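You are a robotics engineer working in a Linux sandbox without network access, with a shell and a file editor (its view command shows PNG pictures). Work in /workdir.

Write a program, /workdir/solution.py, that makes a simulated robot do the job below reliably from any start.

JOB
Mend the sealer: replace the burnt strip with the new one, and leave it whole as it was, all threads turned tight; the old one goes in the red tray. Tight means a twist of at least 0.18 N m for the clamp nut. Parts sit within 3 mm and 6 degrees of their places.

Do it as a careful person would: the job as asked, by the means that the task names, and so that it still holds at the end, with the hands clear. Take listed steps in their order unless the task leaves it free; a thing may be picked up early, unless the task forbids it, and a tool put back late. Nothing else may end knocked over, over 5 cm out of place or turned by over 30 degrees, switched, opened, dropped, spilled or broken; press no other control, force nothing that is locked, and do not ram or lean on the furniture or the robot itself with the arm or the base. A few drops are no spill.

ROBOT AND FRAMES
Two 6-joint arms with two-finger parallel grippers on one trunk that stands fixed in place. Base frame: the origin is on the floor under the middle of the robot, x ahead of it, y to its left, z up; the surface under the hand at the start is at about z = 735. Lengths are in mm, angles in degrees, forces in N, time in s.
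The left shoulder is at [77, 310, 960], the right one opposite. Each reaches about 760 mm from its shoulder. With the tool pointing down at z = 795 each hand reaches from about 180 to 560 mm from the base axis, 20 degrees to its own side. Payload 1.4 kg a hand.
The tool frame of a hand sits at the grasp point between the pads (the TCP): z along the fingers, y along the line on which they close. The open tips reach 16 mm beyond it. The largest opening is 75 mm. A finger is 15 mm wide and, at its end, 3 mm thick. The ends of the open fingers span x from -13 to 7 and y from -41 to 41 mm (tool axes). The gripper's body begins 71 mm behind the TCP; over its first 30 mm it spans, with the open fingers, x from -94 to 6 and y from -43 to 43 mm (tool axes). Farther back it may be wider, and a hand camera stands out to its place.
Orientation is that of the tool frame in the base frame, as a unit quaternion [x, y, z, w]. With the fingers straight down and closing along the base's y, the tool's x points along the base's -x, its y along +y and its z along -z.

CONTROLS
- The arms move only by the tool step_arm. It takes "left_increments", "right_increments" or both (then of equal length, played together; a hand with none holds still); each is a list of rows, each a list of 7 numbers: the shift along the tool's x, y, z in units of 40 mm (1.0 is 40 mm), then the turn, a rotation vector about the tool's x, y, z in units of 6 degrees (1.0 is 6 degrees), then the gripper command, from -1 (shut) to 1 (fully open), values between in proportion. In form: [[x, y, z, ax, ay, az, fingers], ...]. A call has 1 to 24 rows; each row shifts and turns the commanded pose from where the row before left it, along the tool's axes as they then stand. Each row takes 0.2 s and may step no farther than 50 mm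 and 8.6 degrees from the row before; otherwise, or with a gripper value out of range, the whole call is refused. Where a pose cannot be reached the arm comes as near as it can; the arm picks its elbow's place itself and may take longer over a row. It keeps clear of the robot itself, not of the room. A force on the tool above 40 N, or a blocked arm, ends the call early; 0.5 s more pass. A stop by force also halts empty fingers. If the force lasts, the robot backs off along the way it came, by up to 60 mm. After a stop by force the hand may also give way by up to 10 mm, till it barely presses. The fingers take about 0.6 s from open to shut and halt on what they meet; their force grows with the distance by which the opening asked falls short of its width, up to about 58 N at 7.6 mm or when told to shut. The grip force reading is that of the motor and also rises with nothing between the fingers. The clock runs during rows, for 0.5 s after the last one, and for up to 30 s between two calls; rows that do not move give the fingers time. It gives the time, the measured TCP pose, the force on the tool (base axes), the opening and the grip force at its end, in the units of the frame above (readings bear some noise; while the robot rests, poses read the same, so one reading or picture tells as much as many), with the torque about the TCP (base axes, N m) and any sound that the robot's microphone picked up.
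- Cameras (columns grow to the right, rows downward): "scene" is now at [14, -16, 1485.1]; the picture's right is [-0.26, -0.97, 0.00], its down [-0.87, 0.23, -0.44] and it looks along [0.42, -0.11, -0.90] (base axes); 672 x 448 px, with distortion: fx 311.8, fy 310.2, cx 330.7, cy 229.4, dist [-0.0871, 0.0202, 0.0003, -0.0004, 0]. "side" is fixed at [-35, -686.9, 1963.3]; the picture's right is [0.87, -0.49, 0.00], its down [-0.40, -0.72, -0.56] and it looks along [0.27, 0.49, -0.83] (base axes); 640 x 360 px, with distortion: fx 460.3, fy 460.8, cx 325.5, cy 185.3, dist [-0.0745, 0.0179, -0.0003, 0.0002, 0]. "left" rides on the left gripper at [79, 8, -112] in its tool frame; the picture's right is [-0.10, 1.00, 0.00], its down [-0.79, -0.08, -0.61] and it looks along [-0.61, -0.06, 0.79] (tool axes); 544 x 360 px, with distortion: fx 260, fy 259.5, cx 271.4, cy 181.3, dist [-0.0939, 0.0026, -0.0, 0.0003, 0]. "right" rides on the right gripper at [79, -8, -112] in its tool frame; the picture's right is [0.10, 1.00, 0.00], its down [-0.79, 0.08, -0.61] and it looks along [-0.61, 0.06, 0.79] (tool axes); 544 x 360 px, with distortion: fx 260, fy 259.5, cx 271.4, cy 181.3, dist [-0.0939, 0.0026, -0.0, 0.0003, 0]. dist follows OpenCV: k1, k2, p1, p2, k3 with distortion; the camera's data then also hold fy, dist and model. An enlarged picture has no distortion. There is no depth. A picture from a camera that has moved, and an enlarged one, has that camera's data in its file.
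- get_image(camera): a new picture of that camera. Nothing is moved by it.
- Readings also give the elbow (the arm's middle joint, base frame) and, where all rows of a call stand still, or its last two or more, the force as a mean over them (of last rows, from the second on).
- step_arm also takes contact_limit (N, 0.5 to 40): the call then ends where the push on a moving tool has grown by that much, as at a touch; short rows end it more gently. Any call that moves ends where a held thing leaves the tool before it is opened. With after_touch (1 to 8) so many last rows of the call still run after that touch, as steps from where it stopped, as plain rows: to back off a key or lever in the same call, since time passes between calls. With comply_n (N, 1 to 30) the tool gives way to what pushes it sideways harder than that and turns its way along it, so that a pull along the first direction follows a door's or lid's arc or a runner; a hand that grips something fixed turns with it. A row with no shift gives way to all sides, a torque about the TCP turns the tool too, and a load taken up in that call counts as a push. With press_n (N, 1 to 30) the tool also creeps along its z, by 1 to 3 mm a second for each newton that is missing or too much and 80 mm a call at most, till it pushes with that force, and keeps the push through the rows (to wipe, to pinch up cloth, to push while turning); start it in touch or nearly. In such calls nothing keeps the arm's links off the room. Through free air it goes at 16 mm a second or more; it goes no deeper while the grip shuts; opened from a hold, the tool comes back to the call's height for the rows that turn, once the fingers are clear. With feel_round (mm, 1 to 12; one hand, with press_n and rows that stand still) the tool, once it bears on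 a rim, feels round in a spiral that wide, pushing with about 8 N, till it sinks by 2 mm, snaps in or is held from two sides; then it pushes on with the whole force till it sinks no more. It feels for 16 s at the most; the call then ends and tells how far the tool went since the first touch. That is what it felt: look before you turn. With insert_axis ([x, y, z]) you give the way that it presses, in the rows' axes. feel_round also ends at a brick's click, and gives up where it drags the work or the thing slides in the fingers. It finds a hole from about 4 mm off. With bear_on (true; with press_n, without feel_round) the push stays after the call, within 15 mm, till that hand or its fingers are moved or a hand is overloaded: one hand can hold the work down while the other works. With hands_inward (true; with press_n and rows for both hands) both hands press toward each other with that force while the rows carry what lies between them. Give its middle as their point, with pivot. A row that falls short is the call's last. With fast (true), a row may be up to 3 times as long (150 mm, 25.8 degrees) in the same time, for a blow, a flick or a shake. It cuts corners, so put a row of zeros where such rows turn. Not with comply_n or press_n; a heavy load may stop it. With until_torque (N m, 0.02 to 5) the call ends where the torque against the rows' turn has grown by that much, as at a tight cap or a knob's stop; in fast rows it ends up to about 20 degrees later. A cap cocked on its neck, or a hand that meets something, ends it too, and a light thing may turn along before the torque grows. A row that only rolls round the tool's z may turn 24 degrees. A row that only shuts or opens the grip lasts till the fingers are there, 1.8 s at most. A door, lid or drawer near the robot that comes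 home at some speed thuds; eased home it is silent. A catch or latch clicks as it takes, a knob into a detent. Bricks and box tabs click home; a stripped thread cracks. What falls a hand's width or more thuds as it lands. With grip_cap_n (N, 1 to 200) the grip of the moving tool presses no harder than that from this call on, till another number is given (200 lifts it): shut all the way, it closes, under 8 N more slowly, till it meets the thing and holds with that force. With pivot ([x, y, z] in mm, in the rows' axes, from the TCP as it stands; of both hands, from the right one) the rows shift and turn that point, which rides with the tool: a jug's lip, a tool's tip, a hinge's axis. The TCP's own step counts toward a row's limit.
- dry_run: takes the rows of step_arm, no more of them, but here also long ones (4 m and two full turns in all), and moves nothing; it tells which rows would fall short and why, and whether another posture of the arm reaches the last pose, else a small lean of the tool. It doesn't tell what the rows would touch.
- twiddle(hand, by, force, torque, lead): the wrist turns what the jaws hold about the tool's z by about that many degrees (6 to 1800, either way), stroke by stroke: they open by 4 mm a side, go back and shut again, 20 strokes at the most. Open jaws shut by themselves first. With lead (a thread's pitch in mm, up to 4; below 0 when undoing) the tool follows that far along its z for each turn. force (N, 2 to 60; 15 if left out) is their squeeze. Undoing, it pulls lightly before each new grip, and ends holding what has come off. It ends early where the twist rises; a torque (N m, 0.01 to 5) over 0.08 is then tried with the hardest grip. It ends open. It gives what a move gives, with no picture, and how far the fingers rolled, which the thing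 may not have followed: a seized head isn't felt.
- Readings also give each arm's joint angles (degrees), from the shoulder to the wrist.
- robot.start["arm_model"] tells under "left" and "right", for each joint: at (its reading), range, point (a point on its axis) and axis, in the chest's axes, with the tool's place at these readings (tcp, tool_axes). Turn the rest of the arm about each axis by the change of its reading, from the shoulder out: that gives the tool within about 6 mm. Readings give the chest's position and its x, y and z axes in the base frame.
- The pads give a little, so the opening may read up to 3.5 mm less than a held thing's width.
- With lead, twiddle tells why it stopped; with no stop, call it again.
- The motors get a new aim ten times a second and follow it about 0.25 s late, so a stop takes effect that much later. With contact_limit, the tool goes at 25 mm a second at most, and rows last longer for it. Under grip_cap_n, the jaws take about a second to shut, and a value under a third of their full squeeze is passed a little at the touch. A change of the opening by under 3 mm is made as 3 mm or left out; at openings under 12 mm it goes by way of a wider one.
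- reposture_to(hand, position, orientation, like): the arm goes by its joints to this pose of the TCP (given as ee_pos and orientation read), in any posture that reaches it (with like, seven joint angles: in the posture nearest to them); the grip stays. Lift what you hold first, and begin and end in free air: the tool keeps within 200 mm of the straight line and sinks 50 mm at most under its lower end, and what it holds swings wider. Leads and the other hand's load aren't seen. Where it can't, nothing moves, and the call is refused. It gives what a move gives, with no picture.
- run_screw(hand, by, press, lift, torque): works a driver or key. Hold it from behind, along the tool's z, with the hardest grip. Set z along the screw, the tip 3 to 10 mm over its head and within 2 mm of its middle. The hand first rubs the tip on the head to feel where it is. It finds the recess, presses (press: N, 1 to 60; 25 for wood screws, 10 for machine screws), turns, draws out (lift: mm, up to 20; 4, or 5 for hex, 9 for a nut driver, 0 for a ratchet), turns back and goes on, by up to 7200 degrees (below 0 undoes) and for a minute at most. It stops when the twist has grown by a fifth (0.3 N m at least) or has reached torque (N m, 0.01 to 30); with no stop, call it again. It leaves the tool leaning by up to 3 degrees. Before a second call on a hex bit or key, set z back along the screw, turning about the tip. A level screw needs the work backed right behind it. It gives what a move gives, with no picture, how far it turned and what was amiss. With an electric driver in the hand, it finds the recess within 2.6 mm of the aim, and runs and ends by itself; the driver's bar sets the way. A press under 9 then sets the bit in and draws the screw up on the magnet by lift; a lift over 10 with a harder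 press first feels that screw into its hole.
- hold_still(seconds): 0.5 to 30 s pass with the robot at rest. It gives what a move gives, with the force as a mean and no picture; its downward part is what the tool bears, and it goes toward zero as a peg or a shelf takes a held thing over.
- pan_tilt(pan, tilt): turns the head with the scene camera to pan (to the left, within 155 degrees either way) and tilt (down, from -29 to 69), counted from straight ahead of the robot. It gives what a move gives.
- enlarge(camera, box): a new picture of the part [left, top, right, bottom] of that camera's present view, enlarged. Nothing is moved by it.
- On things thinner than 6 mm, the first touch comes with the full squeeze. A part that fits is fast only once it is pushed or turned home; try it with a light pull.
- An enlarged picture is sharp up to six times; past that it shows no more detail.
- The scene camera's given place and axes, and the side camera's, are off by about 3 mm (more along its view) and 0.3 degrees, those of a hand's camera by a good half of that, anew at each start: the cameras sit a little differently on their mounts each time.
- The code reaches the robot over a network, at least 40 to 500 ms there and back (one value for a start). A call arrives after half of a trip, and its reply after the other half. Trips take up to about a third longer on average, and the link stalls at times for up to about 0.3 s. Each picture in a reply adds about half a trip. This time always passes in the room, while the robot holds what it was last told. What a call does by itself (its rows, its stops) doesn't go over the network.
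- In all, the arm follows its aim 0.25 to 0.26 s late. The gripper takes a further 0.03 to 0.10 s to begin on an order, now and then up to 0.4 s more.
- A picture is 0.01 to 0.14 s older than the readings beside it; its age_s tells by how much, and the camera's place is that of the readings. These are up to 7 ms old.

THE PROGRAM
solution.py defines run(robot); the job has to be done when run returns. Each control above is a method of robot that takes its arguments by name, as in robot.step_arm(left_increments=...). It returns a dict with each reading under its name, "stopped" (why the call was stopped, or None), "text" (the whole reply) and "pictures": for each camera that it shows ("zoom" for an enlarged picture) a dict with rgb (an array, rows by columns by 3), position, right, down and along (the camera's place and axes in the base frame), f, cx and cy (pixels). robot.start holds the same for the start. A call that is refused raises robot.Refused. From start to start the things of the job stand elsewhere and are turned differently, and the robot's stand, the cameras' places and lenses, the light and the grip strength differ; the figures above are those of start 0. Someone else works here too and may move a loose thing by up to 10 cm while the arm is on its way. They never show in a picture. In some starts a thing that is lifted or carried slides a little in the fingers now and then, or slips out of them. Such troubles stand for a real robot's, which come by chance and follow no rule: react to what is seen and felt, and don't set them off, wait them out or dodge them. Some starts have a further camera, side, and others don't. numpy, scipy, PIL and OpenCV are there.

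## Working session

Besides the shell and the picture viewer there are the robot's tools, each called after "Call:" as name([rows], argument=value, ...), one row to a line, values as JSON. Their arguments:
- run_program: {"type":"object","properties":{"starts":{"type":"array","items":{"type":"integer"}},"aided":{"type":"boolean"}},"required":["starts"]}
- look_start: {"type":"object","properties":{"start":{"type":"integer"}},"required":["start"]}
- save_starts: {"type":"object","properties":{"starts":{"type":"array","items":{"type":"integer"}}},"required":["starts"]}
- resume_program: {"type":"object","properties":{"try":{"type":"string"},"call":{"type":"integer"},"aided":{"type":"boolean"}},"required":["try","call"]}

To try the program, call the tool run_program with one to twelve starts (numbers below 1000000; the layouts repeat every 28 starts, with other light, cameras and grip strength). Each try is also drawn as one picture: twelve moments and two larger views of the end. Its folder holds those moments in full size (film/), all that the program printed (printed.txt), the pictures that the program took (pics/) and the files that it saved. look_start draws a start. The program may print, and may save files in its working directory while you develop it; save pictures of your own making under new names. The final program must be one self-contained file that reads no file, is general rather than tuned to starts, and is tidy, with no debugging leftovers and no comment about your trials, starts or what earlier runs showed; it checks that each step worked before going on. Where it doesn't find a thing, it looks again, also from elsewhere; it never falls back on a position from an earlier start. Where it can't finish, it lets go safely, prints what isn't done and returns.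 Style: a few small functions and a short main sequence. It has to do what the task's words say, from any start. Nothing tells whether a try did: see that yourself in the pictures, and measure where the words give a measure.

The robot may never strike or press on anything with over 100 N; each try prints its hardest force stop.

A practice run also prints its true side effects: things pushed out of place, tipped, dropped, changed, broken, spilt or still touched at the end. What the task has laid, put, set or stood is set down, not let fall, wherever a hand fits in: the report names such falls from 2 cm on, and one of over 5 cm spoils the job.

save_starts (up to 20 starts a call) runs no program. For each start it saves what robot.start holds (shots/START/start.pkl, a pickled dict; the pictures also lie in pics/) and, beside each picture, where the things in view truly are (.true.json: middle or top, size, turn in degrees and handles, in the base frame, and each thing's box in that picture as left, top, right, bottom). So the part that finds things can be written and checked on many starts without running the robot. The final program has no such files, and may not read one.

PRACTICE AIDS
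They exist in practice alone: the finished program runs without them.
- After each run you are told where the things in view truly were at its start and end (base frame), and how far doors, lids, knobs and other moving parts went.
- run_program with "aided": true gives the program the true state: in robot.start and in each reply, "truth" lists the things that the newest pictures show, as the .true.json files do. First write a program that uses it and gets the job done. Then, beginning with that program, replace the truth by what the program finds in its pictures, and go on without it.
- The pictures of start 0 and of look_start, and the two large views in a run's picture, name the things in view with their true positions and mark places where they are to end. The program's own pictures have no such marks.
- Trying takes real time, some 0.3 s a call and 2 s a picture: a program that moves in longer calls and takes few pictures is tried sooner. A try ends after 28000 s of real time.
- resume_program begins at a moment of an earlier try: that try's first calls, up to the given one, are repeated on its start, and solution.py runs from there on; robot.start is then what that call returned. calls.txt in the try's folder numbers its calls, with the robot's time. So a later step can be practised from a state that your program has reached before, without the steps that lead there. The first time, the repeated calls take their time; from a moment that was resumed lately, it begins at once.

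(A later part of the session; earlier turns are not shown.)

```bash
cd /workdir && python3 final.py && wc -l solution.py && cat solution.py | sed -n 1,420p
```

```text
unused arg overview points
dev left: ['MAT_TINT = np.array([-.12, -.22])  # log(red / green) and log(blue / green) of the green mat', '        """Looks at the sealer to learn where the hand truly is. Tells whether it was seen."""']
lines 1372 longest 118
1372 solution.py
"""Replaces the sealer's burnt strip.

The nuts, collars and cover are taken off and parked on the mat, the strips are exchanged, and all
is put back and tightened. Things are found by fitting their outlines to the pictures. The arms'
readings are too rough for the pins and studs, so each hand keeps correcting them by the sealer.
"""

import itertools

import cv2
import numpy as np
from numpy.linalg import inv, norm
from scipy.ndimage import gaussian_filter1d
from scipy.spatial.transform import Rotation


class Mishap(Exception):
    """A step went other than planned; it may be tried again."""


class Failed(Exception):
    """A step can't be done."""


class OutOfView(Exception):
    """An outline lies outside the picture."""


# ---------------------------------------------------------------- poses (4 x 4; mm and degrees)

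def unit(v):
    return v / (norm(v, axis=-1, keepdims=True) + 1e-12)


def pose(position=(0, 0, 0), axes=np.eye(3)):
    T = np.eye(4)
    T[:3, :3], T[:3, 3] = axes, position
    return T


def twist(x):
    return pose(x[:3], cv2.Rodrigues(np.radians(np.array(x[3:6], float)))[0])


def untwist(T):
    return np.r_[T[:3, 3], np.degrees(Rotation.from_matrix(T[:3, :3]).as_rotvec())]


def at(x=0, y=0, z=0, yaw=0):
    return twist([x, y, z, 0, 0, yaw])


def tilt(roll=0, pitch=0):
    return twist([0, 0, 0, 0, pitch, 0]) @ twist([0, 0, 0, roll, 0, 0])


def apply(T, points):
    return np.asarray(points) @ T[:3, :3].T + T[:3, 3]


def nudge(T, x):
    """T shifted and turned about its own origin, in the outer frame's axes."""
    return pose(T[:3, 3] + x[:3], twist(x)[:3, :3] @ T[:3, :3])


def gap(A, B):
    """The nudge that takes B to A."""
    return np.r_[A[:3, 3] - B[:3, 3], untwist(A @ inv(B))[3:]]


def raised(T, height):
    return pose((0, 0, height)) @ T


def yaw_of(T):
    return np.degrees(np.arctan2(T[1, 0], T[0, 0]))


def roll_of(T):
    """By how many degrees a thing lies turned about its x axis; a small slant is not counted."""
    roll = round(np.degrees(np.arctan2(T[2, 1], T[2, 2])))
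    square = 90 * round(roll / 90)
    return square if abs(roll - square) < 9 else roll


def upright(T):
    return at(*T[:3, 3], yaw_of(T))


def line(start, end, pace=25):
    """Poses from start to end, at most pace mm and 7.5 degrees apart."""
    a, b = untwist(start), untwist(end)
    count = int(max(norm((b - a)[:3]) / pace, norm((b - a)[3:]) / 7.5)) + 1
    return [twist(x) for x in np.linspace(a, b, count + 1)]


def spread(*deviations):
    return np.diag(np.square(deviations, dtype=float))


def outside(points, low, high):
    """How far each point lies outside a box."""
    return np.maximum(np.subtract(low, points), np.subtract(points, high)).max(-1)


# ---------------------------------------------------------------- pictures

MAT_TINT = np.array([-.12, -.22])  # log(red / green) and log(blue / green) of the green mat
TONES = {  # how much a tint belongs to one of the sealer's plain colours, from 0 to 1
    'blue': lambda r, b, light: np.clip((b - r - .15) / .5, 0, 1),
    'red': lambda r, b, light: np.clip((r - .3) / .4, 0, 1),
    'green': lambda r, b, light: np.clip([(.25 - r) / .4, (.15 - b) / .2, (5.5 - light) / .3], 0, 1).prod(0)}
UNSURE = ['green', 'faint']  # kinds of edge that count where they show, but may well not show


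def sample(image, pixels):
    return cv2.remap(image, pixels.astype(np.float32), None, cv2.INTER_LINEAR)


class View:
    """A picture with its camera's lens and pose, and a mask of where it shows the room."""

    def __init__(self, picture, camera=None):
        axes = np.transpose([picture['right'], picture['down'], picture['along']])
        stated = pose(picture['position'], Rotation.from_matrix(axes).as_matrix())
        self.camera = stated if camera is None else camera
        self.focal = np.array([picture['f'], picture.get('fy', picture['f'])])
        self.centre = np.array([picture['cx'], picture['cy']])
        self.lens = np.array(picture.get('dist', [0] * 5), float)
        self.rgb = picture['rgb'].astype(np.float32)
        r, g, b = cv2.split(np.log(cv2.GaussianBlur(self.rgb, (0, 0), .7) + 8))
        self.tint = np.dstack([r - g, b - g, (r + g + b) / 3])
        self.free = np.zeros(r.shape, np.float32)
        self.free[1:-1, 1:-1] = 1
        self.hides = lambda points: np.zeros(len(points), bool)  # whether a known thing is in front of each

    def project(self, points):
        seen = apply(inv(self.camera), points)
        xy = seen[..., :2] / np.maximum(seen[..., 2:], 1e-3)
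        k1, k2, p1, p2, _ = self.lens
        r2 = np.minimum((xy * xy).sum(-1, keepdims=True), 2.6)
        xy = np.clip(xy, -9, 9)
        bent = xy * (1 + k1 * r2 + k2 * r2 * r2) + 2 * xy[..., :1] * xy[..., 1:] * [p1, p2]
        return self.centre + self.focal * (bent + (r2 + 2 * xy * xy) * [p2, p1])

    def mask(self, corners):
        outline = cv2.convexHull(self.project(corners).astype(np.int32))
        cv2.fillConvexPoly(self.free, outline, 0)
        cv2.polylines(self.free, [outline], True, 0, int(self.focal[0] / 45))

    def likeness(self, colour):
        """How much each pixel has a colour, which is given relative to the mat's."""
        green = norm(self.tint[..., :2] - MAT_TINT, axis=2) < .12
        mat = np.median(self.tint[green], 0) if green.sum() > 200 else np.r_[MAT_TINT, 4.4]
        red, blue, light = cv2.split((self.tint - mat).astype(np.float32))
        (r, b), leeway, (darkest, lightest) = colour
        off = np.maximum(darkest - light, 0) + np.maximum(light - lightest, 0)
        return np.exp(-((red - r) ** 2 + (blue - b) ** 2) / (2 * leeway ** 2) - off ** 2 / .06)


def enlarged(robot, camera, pixels, wide, zoom):
    """An enlarged picture that holds some pixels of a camera's wide view."""
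    size = np.array(wide.free.shape[::-1])
    low, high = np.clip(pixels.min(0) - 15, 0, size), np.clip(pixels.max(0) + 15, 0, size)
    half = np.maximum(high - low, size / zoom) / 2
    middle = np.clip((low + high) / 2, half, size - half)
    box = [int(v) for v in (*(middle - half), *(middle + half))]
    return robot.enlarge(camera=camera, box=box)['pictures']['zoom']


def search(view, colour, size, frame, level, span, usable):
    """Finds an upright patch of a colour and size, within span of a frame's origin.

    usable(points) weighs the places, from 0 to 1. Returns the best pose and its score."""
    step, (length, width, height) = 2, size
    x, y = np.meshgrid(*(np.arange(-half, half + 1, step) for half in span), indexing='ij')
    points = apply(frame, np.dstack([x, y, np.full(x.shape, level + .75 * height)]))
    pixels = view.project(points)
    free = sample(view.free, pixels)
    match = sample(view.likeness(colour), pixels) * free + .3 * (1 - free)
    weight = usable(points)
    reach = int(length / 2 + 16) // step * step
    u, v = np.meshgrid(*[np.arange(-reach, reach + 1, step)] * 2, indexing='ij')
    best = -1, None
    for yaw in range(0, 180, 2) if length > width else [0]:
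        along, across = apply(at(yaw=-yaw), np.dstack([u, v, u * 0])).transpose(2, 0, 1)[:2]
        outside = (np.maximum(abs(along) - length / 2, abs(across) - width / 2) if length > width
                   else np.hypot(u, v) - width / 2)
        inner, rim = outside < 0, (outside > 3) & (outside < 14)
        kernel = (inner / inner.sum() - rim / rim.sum()).astype(np.float32)
        score = cv2.filter2D(match, -1, kernel, borderType=cv2.BORDER_CONSTANT) * weight
        i = np.unravel_index(score.argmax(), score.shape)
        if score[i] > best[0]:
            best = score[i], frame @ at(x[i], y[i], level, yaw)
    return best[1], best[0]


# An edge set is an array [points, outward normals, tangents] x count x 3, in a thing's frame.

def box_edges(eye, low, high, spacing, radius=0, creases=False):
    """The outline of a box with rounded edges, as seen from eye."""
    low, high, axes, edges = np.add(low, radius), np.subtract(high, radius), np.eye(3), []
    for a, sb, sc in itertools.product(range(3), (-1, 1), (-1, 1)):
        b, c = (a + 1) % 3, (a + 2) % 3
        corner = axes[b] * (high if sb > 0 else low) + axes[c] * (high if sc > 0 else low)
        faces = int(sb * (eye - corner)[b] > 0) + int(sc * (eye - corner)[c] > 0)
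        if faces == 1 or faces == 2 and creases:
            normal = unit(np.cross(axes[a], eye - corner))
            normal *= 1 if normal @ (sb * axes[b] + sc * axes[c]) > 0 else -1
            stops = np.linspace(low[a], high[a], int((high - low)[a] / spacing) + 2)[1:-1]
            edges += [(corner + radius * normal + s * axes[a], normal, axes[a]) for s in stops]
    return np.reshape(edges, (-1, 3, 3)).transpose(1, 0, 2)


def flat_edges(low, high, z, spacing):
    """The outline of a level rectangle."""
    above = np.r_[np.add(low, high) / 2, z + 1e4]
    return box_edges(above, (*low, z), (*high, z), spacing)


def ring_edges(centre, radius, count):
    angle = np.linspace(0, 2 * np.pi, count, endpoint=False)
    normal = np.c_[np.cos(angle), np.sin(angle), 0 * angle]
    return np.array([centre + radius * normal, normal, np.cross([0, 0, 1], normal)])


def hidden(eye, points, low, high):
    """Whether a box stands between the eye and each point."""
    ray = points - eye + 1e-6
    a, b = (np.array(low) - eye) / ray, (np.array(high) - eye) / ray
    enter, leave = np.minimum(a, b).max(-1), np.maximum(a, b).min(-1)
    return (enter < leave) & (enter < 1) & (leave > 0)


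def trace(view, place, shape, pivot):
    """A shape's edge points in the picture, their normals, and how a nudge about pivot moves them."""
    sets = shape(apply(inv(place), view.camera[:3, 3]))
    points, normals, tangents = np.concatenate([edges for _, edges in sets], 1) @ place[:3, :3].T
    tones = np.concatenate([[tone] * edges.shape[1] for tone, edges in sets])
    points += place[:3, 3]
    pixels = view.project(points)
    shift = lambda step: view.project(points + step) - pixels
    across = unit(shift(tangents * .1))[:, ::-1] * [1, -1]
    across *= np.where((shift(normals * .1) * across).sum(1) < 0, -1, 1)[:, None]
    slope = np.stack([(shift(axis * .01) * across).sum(1) * 100 for axis in np.eye(3)], 1)
    J = np.c_[slope, np.radians(np.cross(points - pivot, slope))]
    near = (outside(pixels, (0, 0), view.free.shape[::-1]) < 30) & ~view.hides(points)
    if near.sum() < 10:
        raise OutOfView
    return pixels[near], across[near], J[near], tones[near]


def contrast(view, pixels, across, tones, reach):
    """How strong an edge lies at each offset from each point, and where that can be seen."""
    probes = pixels[:, None] + across[:, None] * np.arange(-reach - 3, reach + 4)[:, None]
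    step = lambda rows: cv2.filter2D(rows, -1, np.array([[1, 1, 1, 0, -1, -1, -1]]) / 3)[:, 3:-3]
    tint = sample(view.tint, probes)
    strength = np.tanh(norm(step(tint), axis=2) / .25)
    for tone, shade in TONES.items():
        if tone in tones:
            strength[tones == tone] = np.maximum(step(shade(*cv2.split(tint))), 0)[tones == tone]
    free = cv2.erode(sample(view.free, probes), np.ones((1, 7)))[:, 3:-3] > .99
    return strength * free, free


def crossing(view, pixels, across):
    """Moves rough edge points to where the colour is halfway between the two sides."""
    offsets = np.arange(-3, 3.1, .5)
    for _ in range(2):
        colours = sample(view.rgb, pixels[:, None] + across[:, None] * offsets[:, None])
        inner, outer = colours[:, :2].mean(1, keepdims=True), colours[:, -2:].mean(1, keepdims=True)
        share = ((colours - outer) * (inner - outer)).sum(2) / (((inner - outer) ** 2).sum(2) + 1)
        pixels = pixels + across * (np.clip(share, 0, 1).mean(1, keepdims=True) - .5) * 6.5
    return pixels


def fit_roughly(view, outline, x, doubt, random):
    """Improves a nudge x of an outline by trying many at random, ever closer round the best."""
    scatter, prior = doubt, inv(doubt)
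    for _ in range(2):
        pixels, across, J, tones = outline(x)
        reach = int(np.clip(3.5 * np.percentile(((J @ scatter) * J).sum(1), 80) ** .5, 12, 70))
        strength, step = contrast(view, pixels, across, tones, reach)[0], np.zeros(6)
        for blur in reach / np.array([5, 6, 8, 12]):
            soft = gaussian_filter1d(strength, blur, axis=1) * blur
            soft[:, [0, -1]] = 0
            tries = random.multivariate_normal(step, scatter, 1500)
            columns = np.clip(np.rint(tries @ J.T).astype(int) + reach, 0, 2 * reach)
            gain = soft[np.arange(len(soft)), columns].sum(1) - (((tries + x) @ prior) * (tries + x)).sum(1) / 2
            best = tries[np.argsort(-gain)[:40]]
            step, scatter = best.mean(0), np.cov(best.T) * 1.5
        x, scatter = x + step, scatter * 4 + doubt * .01
    return x


def fit_finely(view, outline, x, doubt):
    """Refines a nudge by least squares. Returns it, its covariance, and how well the edges agree: in
    how many points, and in what share of all, of those for the worst-told direction, and of the marks."""
    prior = inv(doubt)
    for reach, scale in (8, 3), (5, 1.5), (3, .8), (3, .6):
        pixels, across, J, tones = outline(x)
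        strength, free = contrast(view, pixels, across, tones, reach)
        nearness = 1 - (np.arange(-reach, reach + 1) / 20) ** 2
        peak, seen = (strength * nearness).argmax(1) - reach, free.all(1)
        found = seen & (strength.max(1) > .35) & (abs(peak) < reach)
        offset = ((crossing(view, pixels + across * peak[:, None], across) - pixels) * across).sum(1)
        step = np.zeros(6)
        for _ in range(5):
            weight = found / (1 + ((offset - J @ step) / scale) ** 2)
            information = J.T @ (J * weight[:, None]) + prior
            step = np.linalg.solve(information, J.T @ (weight * offset) - prior @ x)
        x = x + step
    matched = found & (abs(offset - J @ step) < 1.3)
    seen &= matched | ~np.isin(tones, UNSURE)
    shares = np.linalg.solve(J[seen].T @ J[seen] + prior, J[matched].T @ J[matched] + prior)
    share, marks = ((matched[kind].sum() + .1) / (seen[kind].sum() + .1) for kind in (seen, tones == 'mark'))
    return x, inv(information), matched.sum(), share, np.linalg.eigvals(shares).real.min(), marks


def fit(view, guess, shape, doubt, pivot, least=.3, marked=False):
    """Lays a shape's edges on the picture's, starting round a guess with a covariance about pivot.

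    Returns the pose, its covariance and a score. There is no pose unless most of the outline agrees,
    at least a given share of the evidence for each single direction, and if asked its marks."""
    placed = lambda x: pose(pivot) @ twist(x) @ pose(-pivot) @ guess
    outline = lambda x: trace(view, placed(x), shape, pivot)
    random, best, most, quality = np.random.default_rng(0), (None, None, 0), 45, 0
    for k in range(12):
        try:
            x = random.multivariate_normal(np.zeros(6), doubt * bool(k))
            x = fit_roughly(view, outline, x, doubt, random)
            x, blur, count, share, weakest, marks = fit_finely(view, outline, x, doubt)
        except OutOfView:
            continue
        if count > most and share > .55 and weakest > least and marks >= .4 * marked:
            best, most, quality = (placed(x), blur, count * share), count, min(share, weakest + .45)
        if quality > .85 - .03 * k:
            break
    return best


# ---------------------------------------------------------------- the things

# The sealer's frame lies on its top, midway between the studs, with y along them and x toward
# the lid. A part's frame lies in the middle of its underside, with x along its length.
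TABLE, MAT = -69, -58                   # the heights of their tops
TRAY_FLOOR, TRAY_HOLLOW = 4, ((-115, -38), (115, 38))
MAT_LOW, MAT_HIGH = (-210.8, -417.2), (110.6, 417.2)
STUD, STUD_TOP, PIN, PIN_TOP = 120, 27, 85, 9
BODY = (-29.8, -150, -53.5), (69.9, 150, 0)
LID = (55.6, -109.4, 40.8), (71.9, 109.4, 69.7)
PAD = (52.2, -97.7, 48.5), (55.6, 97.7, 62.1)
KNOB = (-42, -92, -44), (-29, -64, -14)
LEGS = [((56, y - 14, 1), (73, y + 14, 40)) for y in (-70, 70)]
STUDS = [((-3, y - 3, 0), (3, y + 3, STUD_TOP)) for y in (-STUD, STUD)]
CLAMPS = [((-15, y - 17, 1), (15, y + 17, 32)) for y in (-STUD, STUD)]
LEAFLET = (128, -220, -70), (330, 220, 200)
OBSTACLES = [BODY, LID, PAD, KNOB, LEAFLET, *LEGS, *STUDS]
LEAN = 20  # degrees by which the tool leans toward its camera, which keeps the gripper off the lid
# A hand's slants: as usual, without the lean, to either side, with more lean, and leaning back.
SLANTS = [tilt(), tilt(pitch=LEAN), tilt(20), tilt(-20), tilt(pitch=-15), tilt(pitch=2 * LEAN)]
# Colours: tint relative to the mat's, its leeway, and the range of relative brightness.
BLUE = (-.28, .5), .16, (-1, 1)
PALE = (.19, .1), .09, (.3, 3)
BLACK = (.18, .14), .1, (-3, -.3)
BROWN = (.31, .05), .1, (-1.5, .2)
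TAN = (.41, -.29), .1, (-.3, 3)
RED = (1.1, .05), .3, (-1.5, 1)


def sealer_shape(eye):
    sets = [('blue', box_edges(eye, *BODY, 6, 5.4), [LID, PAD]),
            ('blue', box_edges(eye, *LID, 8, 3.2), [BODY, PAD]),
            ('red', box_edges(eye, *PAD, 5, .5), [BODY] + [LID] * int(eye[0] > 56)),
            ('green', flat_edges(MAT_LOW, MAT_HIGH, MAT - .7, 14), [BODY, LID, PAD])]
    blocked = lambda points, boxes: np.any(
        [hidden(eye, points, np.subtract(low, 1), np.add(high, 1)) for low, high in boxes], 0)
    return [(tone, edges[:, ~blocked(edges[0], boxes + LEGS + CLAMPS + [KNOB])])
            for tone, edges, boxes in sets]


def disc_edges(eye, radius, bottom, top, near):
    """The outline of a disc, with the kind of edge that its hole and its near side make."""
    foot, rim = (ring_edges([0, 0, z], radius, 80) for z in (bottom, top))
    facing = (unit(eye - foot[0]) * foot[1]).sum(1)
    return [('any', rim[:, facing < -.1]), ('faint', rim[:, facing > .1]), (near, foot[:, facing > .1]),
            (near, ring_edges([0, 0, top], 3.25, 24))]


def collar_shape(eye):
    return disc_edges(eye, 12.87, 0, 11, 'faint')


def nut_shape(eye):
    return disc_edges(eye, 13.1, 5, 15, 'any')


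def strip_shape(eye):
    """Its marks tell which way up it lies: the top has a stripe and holes, the underside only holes."""
    end, facing = np.sign(eye[0]), unit(eye[1:] - [0, 5])[1]
    sets = [('any', box_edges(eye, (-96, -7, 0), (96, 7, 10), 2.5, .3, creases=True))]
    if abs(facing) > .3:
        sets.append(('mark', ring_edges([end * PIN, 0, 10 * (facing > 0)], 3, 20)))
    if facing > .3:
        sets.append(('mark', flat_edges((-80, -2), (80, 2), 10, 3.9)))
    return [(tone, edges[:, edges[0, :, 0] * end > -79]) for tone, edges in sets]


def cover_shape(eye):
    end = np.sign(eye[0])
    top = box_edges(eye, (-101.7, -12.4, 11.35), (101.7, 12.4, 14), 3, .3)
    tab = flat_edges((end * 119 - 17, -12.4), (end * 119 + 17, 12.4), 4, 2.5)
    return [('any', edges) for edges in (top[:, top[0, :, 0] * end > -90], tab[:, abs(tab[0, :, 0]) > 104],
                                         ring_edges([end * STUD, 0, 4], 4.1, 20))]


def tray_shape(eye):
    edges = box_edges(eye, (-120, -42.5, 0), (120, 42.5, 26), 3, 3)
    return [('red', edges[:, (abs(edges[0, :, :2]) < (108, 30)).any(1)])]
```

```bash
cd /workdir && sed -n 420,900p solution.py
```

```text
class Part:
    """A loose thing: its looks, its seat on the sealer, its grips, and where it was last seen."""

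    def __init__(self, name, size, colour=None, shape=None, seat=None, grips=(None,), hole=0, park=None, patch=None):
        self.name, self.size, self.colour, self.shape, self.patch = name, size, colour, shape, patch or size
        self.seat, self.grips, self.grip, self.hole = seat, grips, grips[0], hole
        self.park = park  # the x, y and yaw near which it is best laid on the mat
        self.round, self.threaded = size[0] == size[1], shape is nut_shape
        self.pose, self.seated, self.upset, self.slant = None, False, False, SLANTS[0]
        self.slants = [slant for slant in SLANTS if not (self.round and roll_of(slant))]  # or a disc would tip
        self.unseen = 0   # how many times running a hand has looked for it in vain
        length, width, height = size
        self.gape, self.low, self.high = width + 16, (-length / 2, -width / 2, 0), (length / 2, width / 2, height)
        self.points = np.array(list(itertools.product(
            np.linspace(-length / 2, length / 2, length // 12 + 1), (-width / 2, width / 2), (0, height))))

    def usual(self):
        """Whether it is to be held in the usual way, the one that shows it best."""
        return self.grip is self.grips[0] and self.slant is SLANTS[0]

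    def turned(self, place):
        """The same place under each yaw at which the part looks alike."""
        if self.round:
            return [at(*place[:3, 3], yaw) for yaw in sorted(range(-105, 106, 15), key=abs)]
        return [place, place @ at(yaw=180)]

    def fits(self, view, guess, doubt):
        """Fits its outline to a picture, each way up in turn if it is a strip that was upset."""
        length = np.r_[0, 0, 0, guess[:3, 0]]
        for roll in np.arange(0, 360, 22.5) if self.upset and self.shape is strip_shape else [0]:
            leeway = np.outer(length, length) * (60 if roll % 90 else 0)
            yield fit(view, self.tipped(guess, roll - roll_of(guess)), self.shape, doubt + leeway, guess[:3, 3],
                      marked=self.upset)

    def tipped(self, place, angle):
        """A place turned about the part's length, with the lowest edge as high as before."""
        middle = at(z=self.size[2] / 2)
        other = place @ middle @ tilt(angle) @ inv(middle)
        return raised(other, apply(place, self.points)[:, 2].min() - apply(other, self.points)[:, 2].min())

    def hand(self, place, height=0, back=0):
        """The pose of a hand that grips it at a place, or above and back from there. It follows a clear slope."""
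        slope = 5 * round(np.degrees(np.arcsin(-place[2, 0])) / 5) * (not self.round)
        return upright(place @ self.grip) @ at(-back, 0, height) @ tilt(pitch=slope) @ self.slant

    def held(self, place):
        """Its pose in the frame of a hand that has gripped it at a place."""
        return inv(self.slant) @ tilt(roll_of(place)) @ inv(self.grip)

    def holes(self, place):
        return apply(place, np.outer((-1, 1), (self.hole, 0, 0)))

    def distance(self, points):
        local = apply(inv(self.pose), points)
        hollow = -outside(local[:, :2], *TRAY_HOLLOW) if self.name == 'tray' else -99
        return np.maximum(outside(local, self.low, self.high), hollow)


def make_parts():
    # Long parts are best held toward the camera's end, so that this end shows beside the fingers.
    strip = strip_shape, at(yaw=90), [at(x, 0, 4.5) for x in (-30, -55, 0, -80, 30)], PIN
    cover = cover_shape, at(yaw=90), [at(x, 0, 5) for x in (-70, -35, 0, 35)], STUD
    parts = [Part('new strip', (192, 14, 10), PALE, *strip, park=(0, -280, 90)),
             Part('burnt strip', (192, 14, 10), BROWN, *strip, park=(-160, 0, 90)),
             Part('cover', (272, 25, 14), TAN, *cover, park=(-120, 60, 90), patch=(203, 25, 18)),
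             Part('tray', (240, 85, 26), RED, tray_shape)]
    for side, sign in ('left', 1), ('right', -1):
        y, park = sign * STUD, (0, sign * 200, 0)
        parts += [Part(side + ' collar', (26, 26, 11), PALE, collar_shape, at(0, y, 4), [at(z=4.5)], park=park),
                  Part(side + ' nut', (26, 26, 15), BLACK, nut_shape, at(0, y, 15), [at(z=6)], park=park),
                  Part(side + ' rest', (18, 32, 8))]
    return {part.name: part for part in parts}


# ---------------------------------------------------------------- arms

# The hand frame sits between the fingertips, with z up while the tool leans.
HAND = twist([0, 0, 16, 0, LEAN, 0]) @ pose(axes=np.diag([-1., 1, -1]))
CAMERA = {'left': inv(HAND) @ twist([79.01, 7.76, -111.57, -28.45, -31.39, 91.78]),
          'right': inv(HAND) @ twist([78.84, -7.73, -112.47, -30.57, -27.74, 81.08])}
JOINTS = [0, 1, 3, 4, 5, 6]
FRICTION = np.array([.3, .55, .4, .2, .15, .2])  # degrees by which a moving joint trails
SOFTNESS = np.array([1, 1, 1, 2, 8, 8])          # how readily each joint gives way to a load
EMPTY = 5                                        # mm of opening under which the fingers hold nothing
TOUCH = 7                                        # N under which a force may be mere friction
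SLACK = .145                                     # degrees of play, each way, in the first joint


def block(first, last, count):
    """Points in the hand frame on a tapered block between two rectangles (xs, ys, z) of the tool's."""
    across = max(2, int(np.ptp(first[1]) / 15) + 1)
    ends = [[(x, y, z) for x in np.linspace(*xs, 5) for y in np.linspace(*ys, across)] for xs, ys, z in (first, last)]
    return apply(inv(HAND), np.linspace(*ends, count).reshape(-1, 3))


PEDESTAL, SHOULDER = ((-300, -460, 0), (170, 460, 835)), (77, 310, 960)  # the robot's own body
FINGER = block(((-6, 6.5), (0, 3.5), 16), ((-95, 7), (0, 24), -56), 12)
PALM = block(((-95, 7), (-50, 50), -60), ((-95, 7), (-50, 50), -110), 3)
WRIST = block(((-88, 0), (-44, 44), -150), ((-88, 0), (-44, 44), -250), 3)
BRACKET = block(((7, 105), (-30, 30), -85), ((7, 105), (-30, 30), -130), 3)


def fingers(opening):
    return [(FINGER + [0, opening / 2, 0]) * [1, side, 1] for side in (-1, 1)]


def gripper(opening):
    return np.vstack([*fingers(opening), PALM, WRIST, BRACKET])


class Arm:
    """An arm, with a running estimate of how its true pose differs from its readings."""

    def __init__(self, robot, side):
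        self.robot, self.side = robot, side
        self.sign = 1 if side == 'left' else -1
        self.home = at(300, self.sign * 480, 980)
        model = robot.start['arm_model'][side]
        self.zero, self.points, self.axes, self.range = (
            np.array(model[key], float)[JOINTS] for key in ('at', 'point', 'axis', 'range'))
        self.range[2, 0] = 20
        self.chest = pose(robot.start['chest position'], np.transpose(robot.start['chest axes']))
        self.end = pose(model['tcp'], np.transpose(model['tool_axes'])) @ HAND
        self.forget()
        self.motor, self.slack = 0, 0
        self.read(robot.start)
        self.slack = 0
        self.command, self.gape = self.reading, self.opening
        self.wide = View(robot.start['pictures'][side])
        self.part, self.hold = None, None  # what the fingers hold, and its pose in the hand frame

    def forget(self):
        # Joint offsets, sag under gravity, a fixed shift, and play that changes with each move.
        self.error, self.oriented = np.zeros(19), False
        self.doubt = spread(*[2] * 5, 3, .5, .5, 1, 1, *[6] * 3, *[1] * 3, *[.2] * 3)

    def read(self, reply):
        mine = lambda key: np.array(reply[f'{self.side}_{key}'], float)
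        stated = pose(mine('ee_pos'), Rotation.from_quat(mine('orientation')).as_matrix()) @ HAND
        self.joints, self.opening = mine('joint angles')[JOINTS], float(mine('opening'))
        self.force, self.moment = mine('force'), mine('moment')
        T, J, _ = self.chain(self.joints)
        self.swing(self.joints[0] + np.linalg.solve(J, gap(stated, T))[0] - self.motor)
        self.reading = nudge(stated, J[:, 0] * self.slack)

    def swing(self, angle):
        self.motor, self.slack = self.motor + angle, np.clip(self.slack - angle, -SLACK, SLACK)

    def chain(self, joints):
        """The hand's pose, its Jacobian, and the effect of each error term on it."""
        T, points, axes = self.chest, [], []
        for point, axis, angle in zip(self.points, self.axes, joints - self.zero):
            points.append(apply(T, point))
            axes.append(T[:3, :3] @ axis)
            T = T @ twist(np.r_[point, axis * angle]) @ pose(-point)
        T, points, axes = T @ self.end, np.array(points), np.array(axes)
        J = np.c_[np.radians(np.cross(axes, T[:3, 3] - points)), axes].T
        lever = (np.cross(apply(T, [-12, 0, 150]) - points, [0, 0, -.01]) * axes).sum(1)
        return T, J, np.c_[J, (J * lever)[:, 1:5], np.eye(6)[:, :3], np.eye(6)]

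    def hand(self):
        return nudge(self.reading, self.chain(self.joints)[2] @ self.error)

    def resting(self):
        return norm(gap(self.hand(), self.home)) < 25

    def hand_doubt(self):
        A = self.chain(self.joints)[2]
        return A @ self.doubt @ A.T

    def solve(self, goal, joints=None):
        """Joint angles for a hand pose, and how far they stay from their limits."""
        if joints is None:
            bearing = np.degrees(np.arctan2(goal[1, 3] - self.sign * 300, goal[0, 3] - 60))
            joints = np.r_[-self.sign * bearing, 30, 90, 55, 90, self.sign * (yaw_of(goal) - bearing)]
        for _ in range(12):
            T, J, A = self.chain(joints)
            miss = gap(goal, nudge(T, A @ self.error))
            joints = joints + np.clip(np.linalg.solve(J.T @ J + 1e-3 * np.eye(6), J.T @ miss), -15, 15)
            if abs(miss).max() < .3:
                return joints, min((joints - self.range[:, 0]).min(), (self.range[:, 1] - joints).min())
        return joints, -90

    def margin(self, path):
        """How far the joints stay from their limits along a path."""
        joints, margins = self.joints, []
        for goal in path:
            joints, margin = self.solve(goal, joints)
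            margins.append(margin)
        return min(margins)

    def drawn_in(self, goal, reach):
        """A pose drawn level toward the shoulder, if it lies farther out than reach."""
        out = (goal[:3, 3] - np.multiply(SHOULDER, [1, self.sign, 1])) * [1, 1, 0]
        return pose(-unit(out) * max(0, norm(out) - reach)) @ goal

    def play(self, commands, fast=False, **options):
        """Sends commanded hand poses as rows. Returns why the arm stopped, if it did."""
        rows, before = [], self.reading
        shift, turn = (90, 16) if fast else (28, 8.4)
        for command in commands:
            start, step = self.command, gap(command, self.command)
            parts = int(max(norm(step[:3]) / shift, norm(step[3:]) / turn)) + 1
            for k in range(1, parts + 1):
                last, self.command = self.command, nudge(start, step * k / parts)
                row = untwist(HAND @ inv(last) @ self.command @ inv(HAND)) / [40, 40, 40, 6, 6, 6]
                rows.append([*row.tolist(), min(1, self.gape / 37.5 - 1)])
        if fast:
            options['fast'] = True
        for i in range(0, len(rows), 24):
            reply = self.robot.step_arm(**{self.side + '_increments': rows[i:i + 24]}, **options)
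            stopped = reply['stopped'] or ('out of reach' in reply['text'] and 'out of reach')
            if stopped:
                break
        self.read(reply)
        if stopped:
            self.command = self.reading
        moved = min(1, norm(gap(self.reading, before)) / 15)
        self.doubt[13:, 13:] += moved * spread(.5, .5, .4, .1, .1, .1)
        return stopped

    def follow(self, goals, free=True, push=0, **options):
        """Moves through true hand poses, leading each joint by its friction.

        With push, it bears down as if to sink by so many mm, without being thrust aside."""
        joints, commands = self.solve(self.hand(), self.joints)[0], []
        for k, goal in enumerate(goals, 1):
            last, joints = joints, self.solve(goal, joints)[0]
            _, J, A = self.chain(joints)
            if k < len(goals) and free:
                self.swing(joints[0] - last[0])
            yielding = J[2] * SOFTNESS / (J[2] ** 2 @ SOFTNESS)
            lead = J @ (FRICTION * np.clip((joints - last) / .15, -1, 1) - push * yielding)
            commands.append(nudge(goal, lead - A @ self.error))
        before = self.reading
        stopped = self.play(commands, **options)
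        if free and not stopped and self.force[2] < TOUCH:
            # The robot doesn't tell its commanded pose; in free air the readings show where it is.
            lag = np.linalg.solve(J, gap(self.command, self.reading))
            moving = (abs(np.linalg.solve(J, gap(self.reading, before))) > .2) & (abs(joints - last) > .1)
            due = np.where(moving, FRICTION * np.sign(joints - last), np.clip(lag, -FRICTION, FRICTION))
            drift = J @ (due - lag)
            if norm(drift[:3]) < 7 or norm(self.force) < TOUCH or len(goals) > 4:
                self.command = nudge(self.command, drift * .5)
        return stopped

    def go(self, goal, pace=25, **options):
        return self.follow(line(self.hand(), goal, pace)[1:], **options)

    def miss(self, goal):
        """How far the fingertips, or the holes of the part in them, are from where a goal puts them."""
        points = self.part.holes(self.hold) if self.part else np.zeros((1, 3))
        return norm((apply(goal, points) - apply(self.hand(), points)) * [1, 1, .4], axis=1).max()

    def settle(self, goal, tolerance=1., tries=6):
        for _ in range(tries):
            if self.miss(goal) < tolerance:
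                break
            self.go(goal, pace=8)

    def squeeze(self, force):
        self.gape = 0
        self.play([self.command], grip_cap_n=force)

    def open(self, gape):
        self.gape, self.part = gape, None
        self.play([self.command])

    def relax(self):
        self.play([self.reading])

    def view(self, around=None, masked=True):
        """A picture from the hand's camera; with around, enlarged on those points."""
        hand = self.hand()
        camera = hand @ CAMERA[self.side]
        if around is None:
            picture = self.robot.get_image(camera=self.side)['pictures'][self.side]
        else:
            pixels = self.wide.project(apply(self.wide.camera @ inv(camera), around))
            picture = enlarged(self.robot, self.side, pixels, self.wide, 2.2)
        view = View(picture, camera)
        near = fingers(self.opening) + ([apply(self.hold, self.part.points)] if self.part else [])
        for points in [PALM] + near * masked:
            view.mask(apply(hand, points))
        return view

    def calibrate(self, sealer):
        """Looks at the sealer to learn where the hand truly is. Tells whether it was seen."""
        self.wide, hand, A = self.view(), self.hand(), self.chain(self.joints)[2]
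        for leeway in 2.5, 12:
            seen, blur, _ = fit(self.wide, sealer, sealer_shape, self.hand_doubt() * leeway, hand[:3, 3], .1)
            if seen is not None:
                miss = gap(sealer @ inv(seen) @ hand, hand)
                gain = self.doubt @ A.T @ inv(self.hand_doubt() + blur)
                self.error, self.doubt = self.error + gain @ miss, self.doubt - gain @ A @ self.doubt
                self.wide.camera, self.oriented = self.hand() @ CAMERA[self.side], True
                return True
        return False

    def watch(self):
        """Makes sure that the fingers still have their part, and measures how it sits in them."""
        part = self.part
        if self.opening < EMPTY:
            self.part = None
            raise Mishap(f'the {part.name} slipped out of the fingers')
        view = self.view(apply(self.hand() @ self.hold, part.points), masked=False)
        view.camera = CAMERA[self.side]
        for leeway in 1, 12:
            doubt = spread(1.5, 1, 1.5, 1, 1.5, 1) * leeway
            seen = fit(view, self.hold, part.shape, doubt, np.zeros(3), .2 * part.usual())[0]
            if seen is not None:
                self.hold = seen
                return
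        raise Mishap(f'the {part.name} does not sit well in the fingers')


# ---------------------------------------------------------------- the bench

HOVER = 45                                # how far above a part the hand comes and goes
SEALER_GUESS = at(450, 0, 735 - TABLE)    # only the middle of the region that is searched
LOOKOUTS = [(-70, 130, 130, -35), (-55, 100, 120, -20), (-30, 60, 150, 0), (-90, 170, 160, -50)]


class Bench:
    """What stands where, and how the arms can get at it."""

    def __init__(self, robot):
        self.robot, self.parts, self.sealer = robot, make_parts(), None
        self.arms = [Arm(robot, 'left'), Arm(robot, 'right')]

    def others(self, part):
        """All other parts whose places are known."""
        return [other for other in self.parts.values() if other is not part and other.pose is not None]

    def overview(self, aside):
        """A picture from the head camera, whose pose is corrected by where it shows the sealer."""
        known = self.sealer is not None
        x, y = (self.sealer if known else SEALER_GUESS)[:2, 3]
        self.robot.pan_tilt(pan=float(np.degrees(np.arctan2(y, x))) + aside, tilt=58)
        view = View(self.robot.get_image(camera='scene')['pictures']['scene'])
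        guess = self.sealer
        if not known:
            body, _ = search(view, BLUE, (300, 100, -MAT), SEALER_GUESS, MAT, (300, 500), lambda points: 1)
            guess = body @ at(yaw=-90) @ at(-20, 0, -MAT)
        seen = fit(view, guess, sealer_shape, spread(10 if known else 35, 10, 4, .5, .5, 3), guess[:3, 3], .1)[0]
        if seen is None:
            return None
        if not known:
            self.sealer = upright(seen)
            for part in self.parts.values():
                if part.seat is not None and part.name != 'new strip':
                    part.pose, part.seated = self.sealer @ part.seat, True
        view.camera = self.sealer @ inv(seen) @ view.camera
        return view

    def views(self):
        """Pictures of the bench: from the head, turned three ways, and then from each hand."""
        for arm in self.arms:
            self.rest(arm)
        for aside in 0, -20, 20:
            wide = self.overview(aside)
            if wide is not None:
                corners = apply(self.sealer, [(x, y, MAT) for x in (-260, 130) for y in (-480, 480)])
                yield View(enlarged(self.robot, 'scene', wide.project(corners), wide, 6), wide.camera)
        if self.sealer is None:
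            raise Failed('the sealer is nowhere to be seen')
        for arm in self.arms:
            self.engage(arm)
            self.travel(arm, self.sealer @ at(-30, arm.sign * 200, 170, arm.sign * -20))
            arm.calibrate(self.sealer)
            yield arm.wide

    def survey(self, part):
        """Looks over the whole bench for a part."""
        for view in self.views():
            for guess in self.sightings(part, view, self.sealer, (280, 500)):
                part.pose, part.seated = guess, False
                return
        raise Failed(f'the {part.name} is nowhere to be seen')

    def guesses(self, arm, part):
        """Where to look for a part, and how widely: where it was, and where its colour shows nearby."""
        yield part.pose, spread(3, 3, 2, 1, 1, 1.5)
        near = pose(np.r_[part.pose[:2, 3], self.sealer[2, 3]], self.sealer[:3, :3])
        for guess in self.sightings(part, arm.wide, near, (130, 130)):
            yield guess, spread(8, 8, 4, 1.5, 1.5, 3)
        if not part.round:
            yield part.pose, spread(10, 10, 18, 9, 9, 3)

    def locate(self, arm, part):
        """Fits a part's outline to a close picture, in doubt lying as it did. Tells whether it fits."""
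        arm.calibrate(self.sealer)
        eye, sharp = arm.wide.camera[:3, 3], 4 if part.usual() else 10
        for guess, doubt in self.guesses(arm, part):
            view = arm.view(apply(guess, part.points))
            view.hides = lambda points: self.behind(eye, points)
            fits = [(score * (1.05 if roll_of(seen) == roll_of(part.pose) else 1), seen)
                    for seen, blur, score in part.fits(view, guess, doubt)
                    if score and np.diag(blur)[:2].max() < sharp and self.possible(part, seen)]
            if fits:
                seen = max(fits, key=lambda pair: pair[0])[1]
                part.pose = self.grounded(part, upright(seen), eye) if part.round else seen
                part.seated = part.seat is not None and self.on_seat(part, part.pose)
                return True
        return False

    def behind(self, eye, points):
        """Whether the sealer's body, short of its rounded top, hides each of some points from an eye."""
        local = apply(inv(self.sealer), np.vstack([eye, points]))
        return hidden(local[0], local[1:], BODY[0], np.subtract(BODY[1], [0, 0, 5]))

    def possible(self, part, place):
        """Whether a part can be at a place: not inside a thing of like outline, nor sunk in its ground."""
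        middle = apply(place, [[0, 0, part.size[2] / 2]])
        if any(other.size[:2] == part.size[:2] and other.distance(middle) < 0 for other in self.others(part)):
            return False
        points = apply(inv(self.sealer) @ place, part.points)
        over = lambda low, high: outside(points[:, :2], low[:2], high[:2]) < -5
        ground = np.select([over(*BODY), over(MAT_LOW, MAT_HIGH)], [0, MAT], TABLE)
        return not part.upset or (points[:, 2] > ground - 6).all()

    def grounded(self, part, seen, eye):
        """Shifts a disc along the line of sight onto its stud or its ground; its size tells less."""
        ray = unit(seen[:3, 3] + [0, 0, part.size[2] / 2] - eye)
        to_stud = gap(self.sealer @ part.seat, seen)[:2]
        if norm(to_stud) < 5:
            return pose(ray * (to_stud @ ray[:2]) / (ray[:2] @ ray[:2])) @ seen
        drop = min(self.sealer[2, 3] + np.array([TABLE, MAT, 0]) - seen[2, 3], key=abs)
        return pose(ray * drop / ray[2]) @ seen if abs(drop) < 5 else seen

    def inspect(self, arm, part):
        """Finds a part with the hand's camera, or else with the head's."""
        part.unseen = 0 if self.locate(arm, part) else part.unseen + 1
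        if part.unseen:
            self.survey(part)
            raise Mishap(f'the {part.name} was not where it had been')

    def sightings(self, part, view, frame, span):
        """Where a part's colour shows on the mat and on the sealer, the likelier place first."""
        found = [search(view, part.colour, part.patch, frame, level, span,
                        lambda points: self.vacant(points, part, level)) for level in (MAT, 0)]
        for guess, score in sorted(found, key=lambda pair: -pair[1]):
            if score > .2:
                if part.round and norm(gap(guess, self.sealer @ part.seat)[:3]) < 35:
                    yield self.sealer @ part.seat
                yaw = 90 if part.pose is None else yaw_of(part.pose)
                yield at(*guess[:3, 3], yaw + (0 if part.round else (yaw_of(guess) - yaw + 90) % 180 - 90))

    def vacant(self, points, part, level):
        """Whether a part could lie at each of some points: on the sealer, or else beside it."""
        local = apply(inv(self.sealer), points)
        free = (outside(local[..., :2], BODY[0][:2], BODY[1][:2]) < 0) == (level == 0)
        for other in self.others(part):
            if other.colour == part.colour:
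                free &= outside(apply(inv(other.pose), points)[..., :2], other.low[:2], other.high[:2]) > 6
        return free & (local[..., 0] < MAT_HIGH[0]) & (points[..., 0] > PEDESTAL[1][0] + 20)

    def on_seat(self, part, place):
        """Whether a part's holes are over its pins or studs, and all the way down."""
        holes = part.holes(inv(self.sealer @ part.seat) @ place)
        aside = np.hypot(abs(holes[:, 0]) - part.hole, holes[:, 1]).max()
        return aside < 4.5 and abs(holes[:, 2]).max() < (10 if part.threaded else 4.5)

    def in_tray(self, part):
        points = apply(inv(self.parts['tray'].pose) @ part.pose, part.points)
        return outside(points[:, :2], *TRAY_HOLLOW).max() < 2

    def room(self, points, ignored=None):
        """How far the nearest of some points stays from everything but one part."""
        local = apply(inv(self.sealer), points)
        shoulders = norm(abs(points) - SHOULDER, axis=1).min() - 50
        return min([shoulders, outside(points, *PEDESTAL).min()] +
                   [outside(local, *box).min() for box in OBSTACLES] +
                   [other.distance(points).min() for other in self.others(ignored)])

    def ease(self, arm, part, place):
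        """How comfortably an arm can grip a part at a place; not at all below 0."""
        hand = part.hand(place)
        room = self.room(apply(raised(hand, 6), gripper(part.gape)), part)
```

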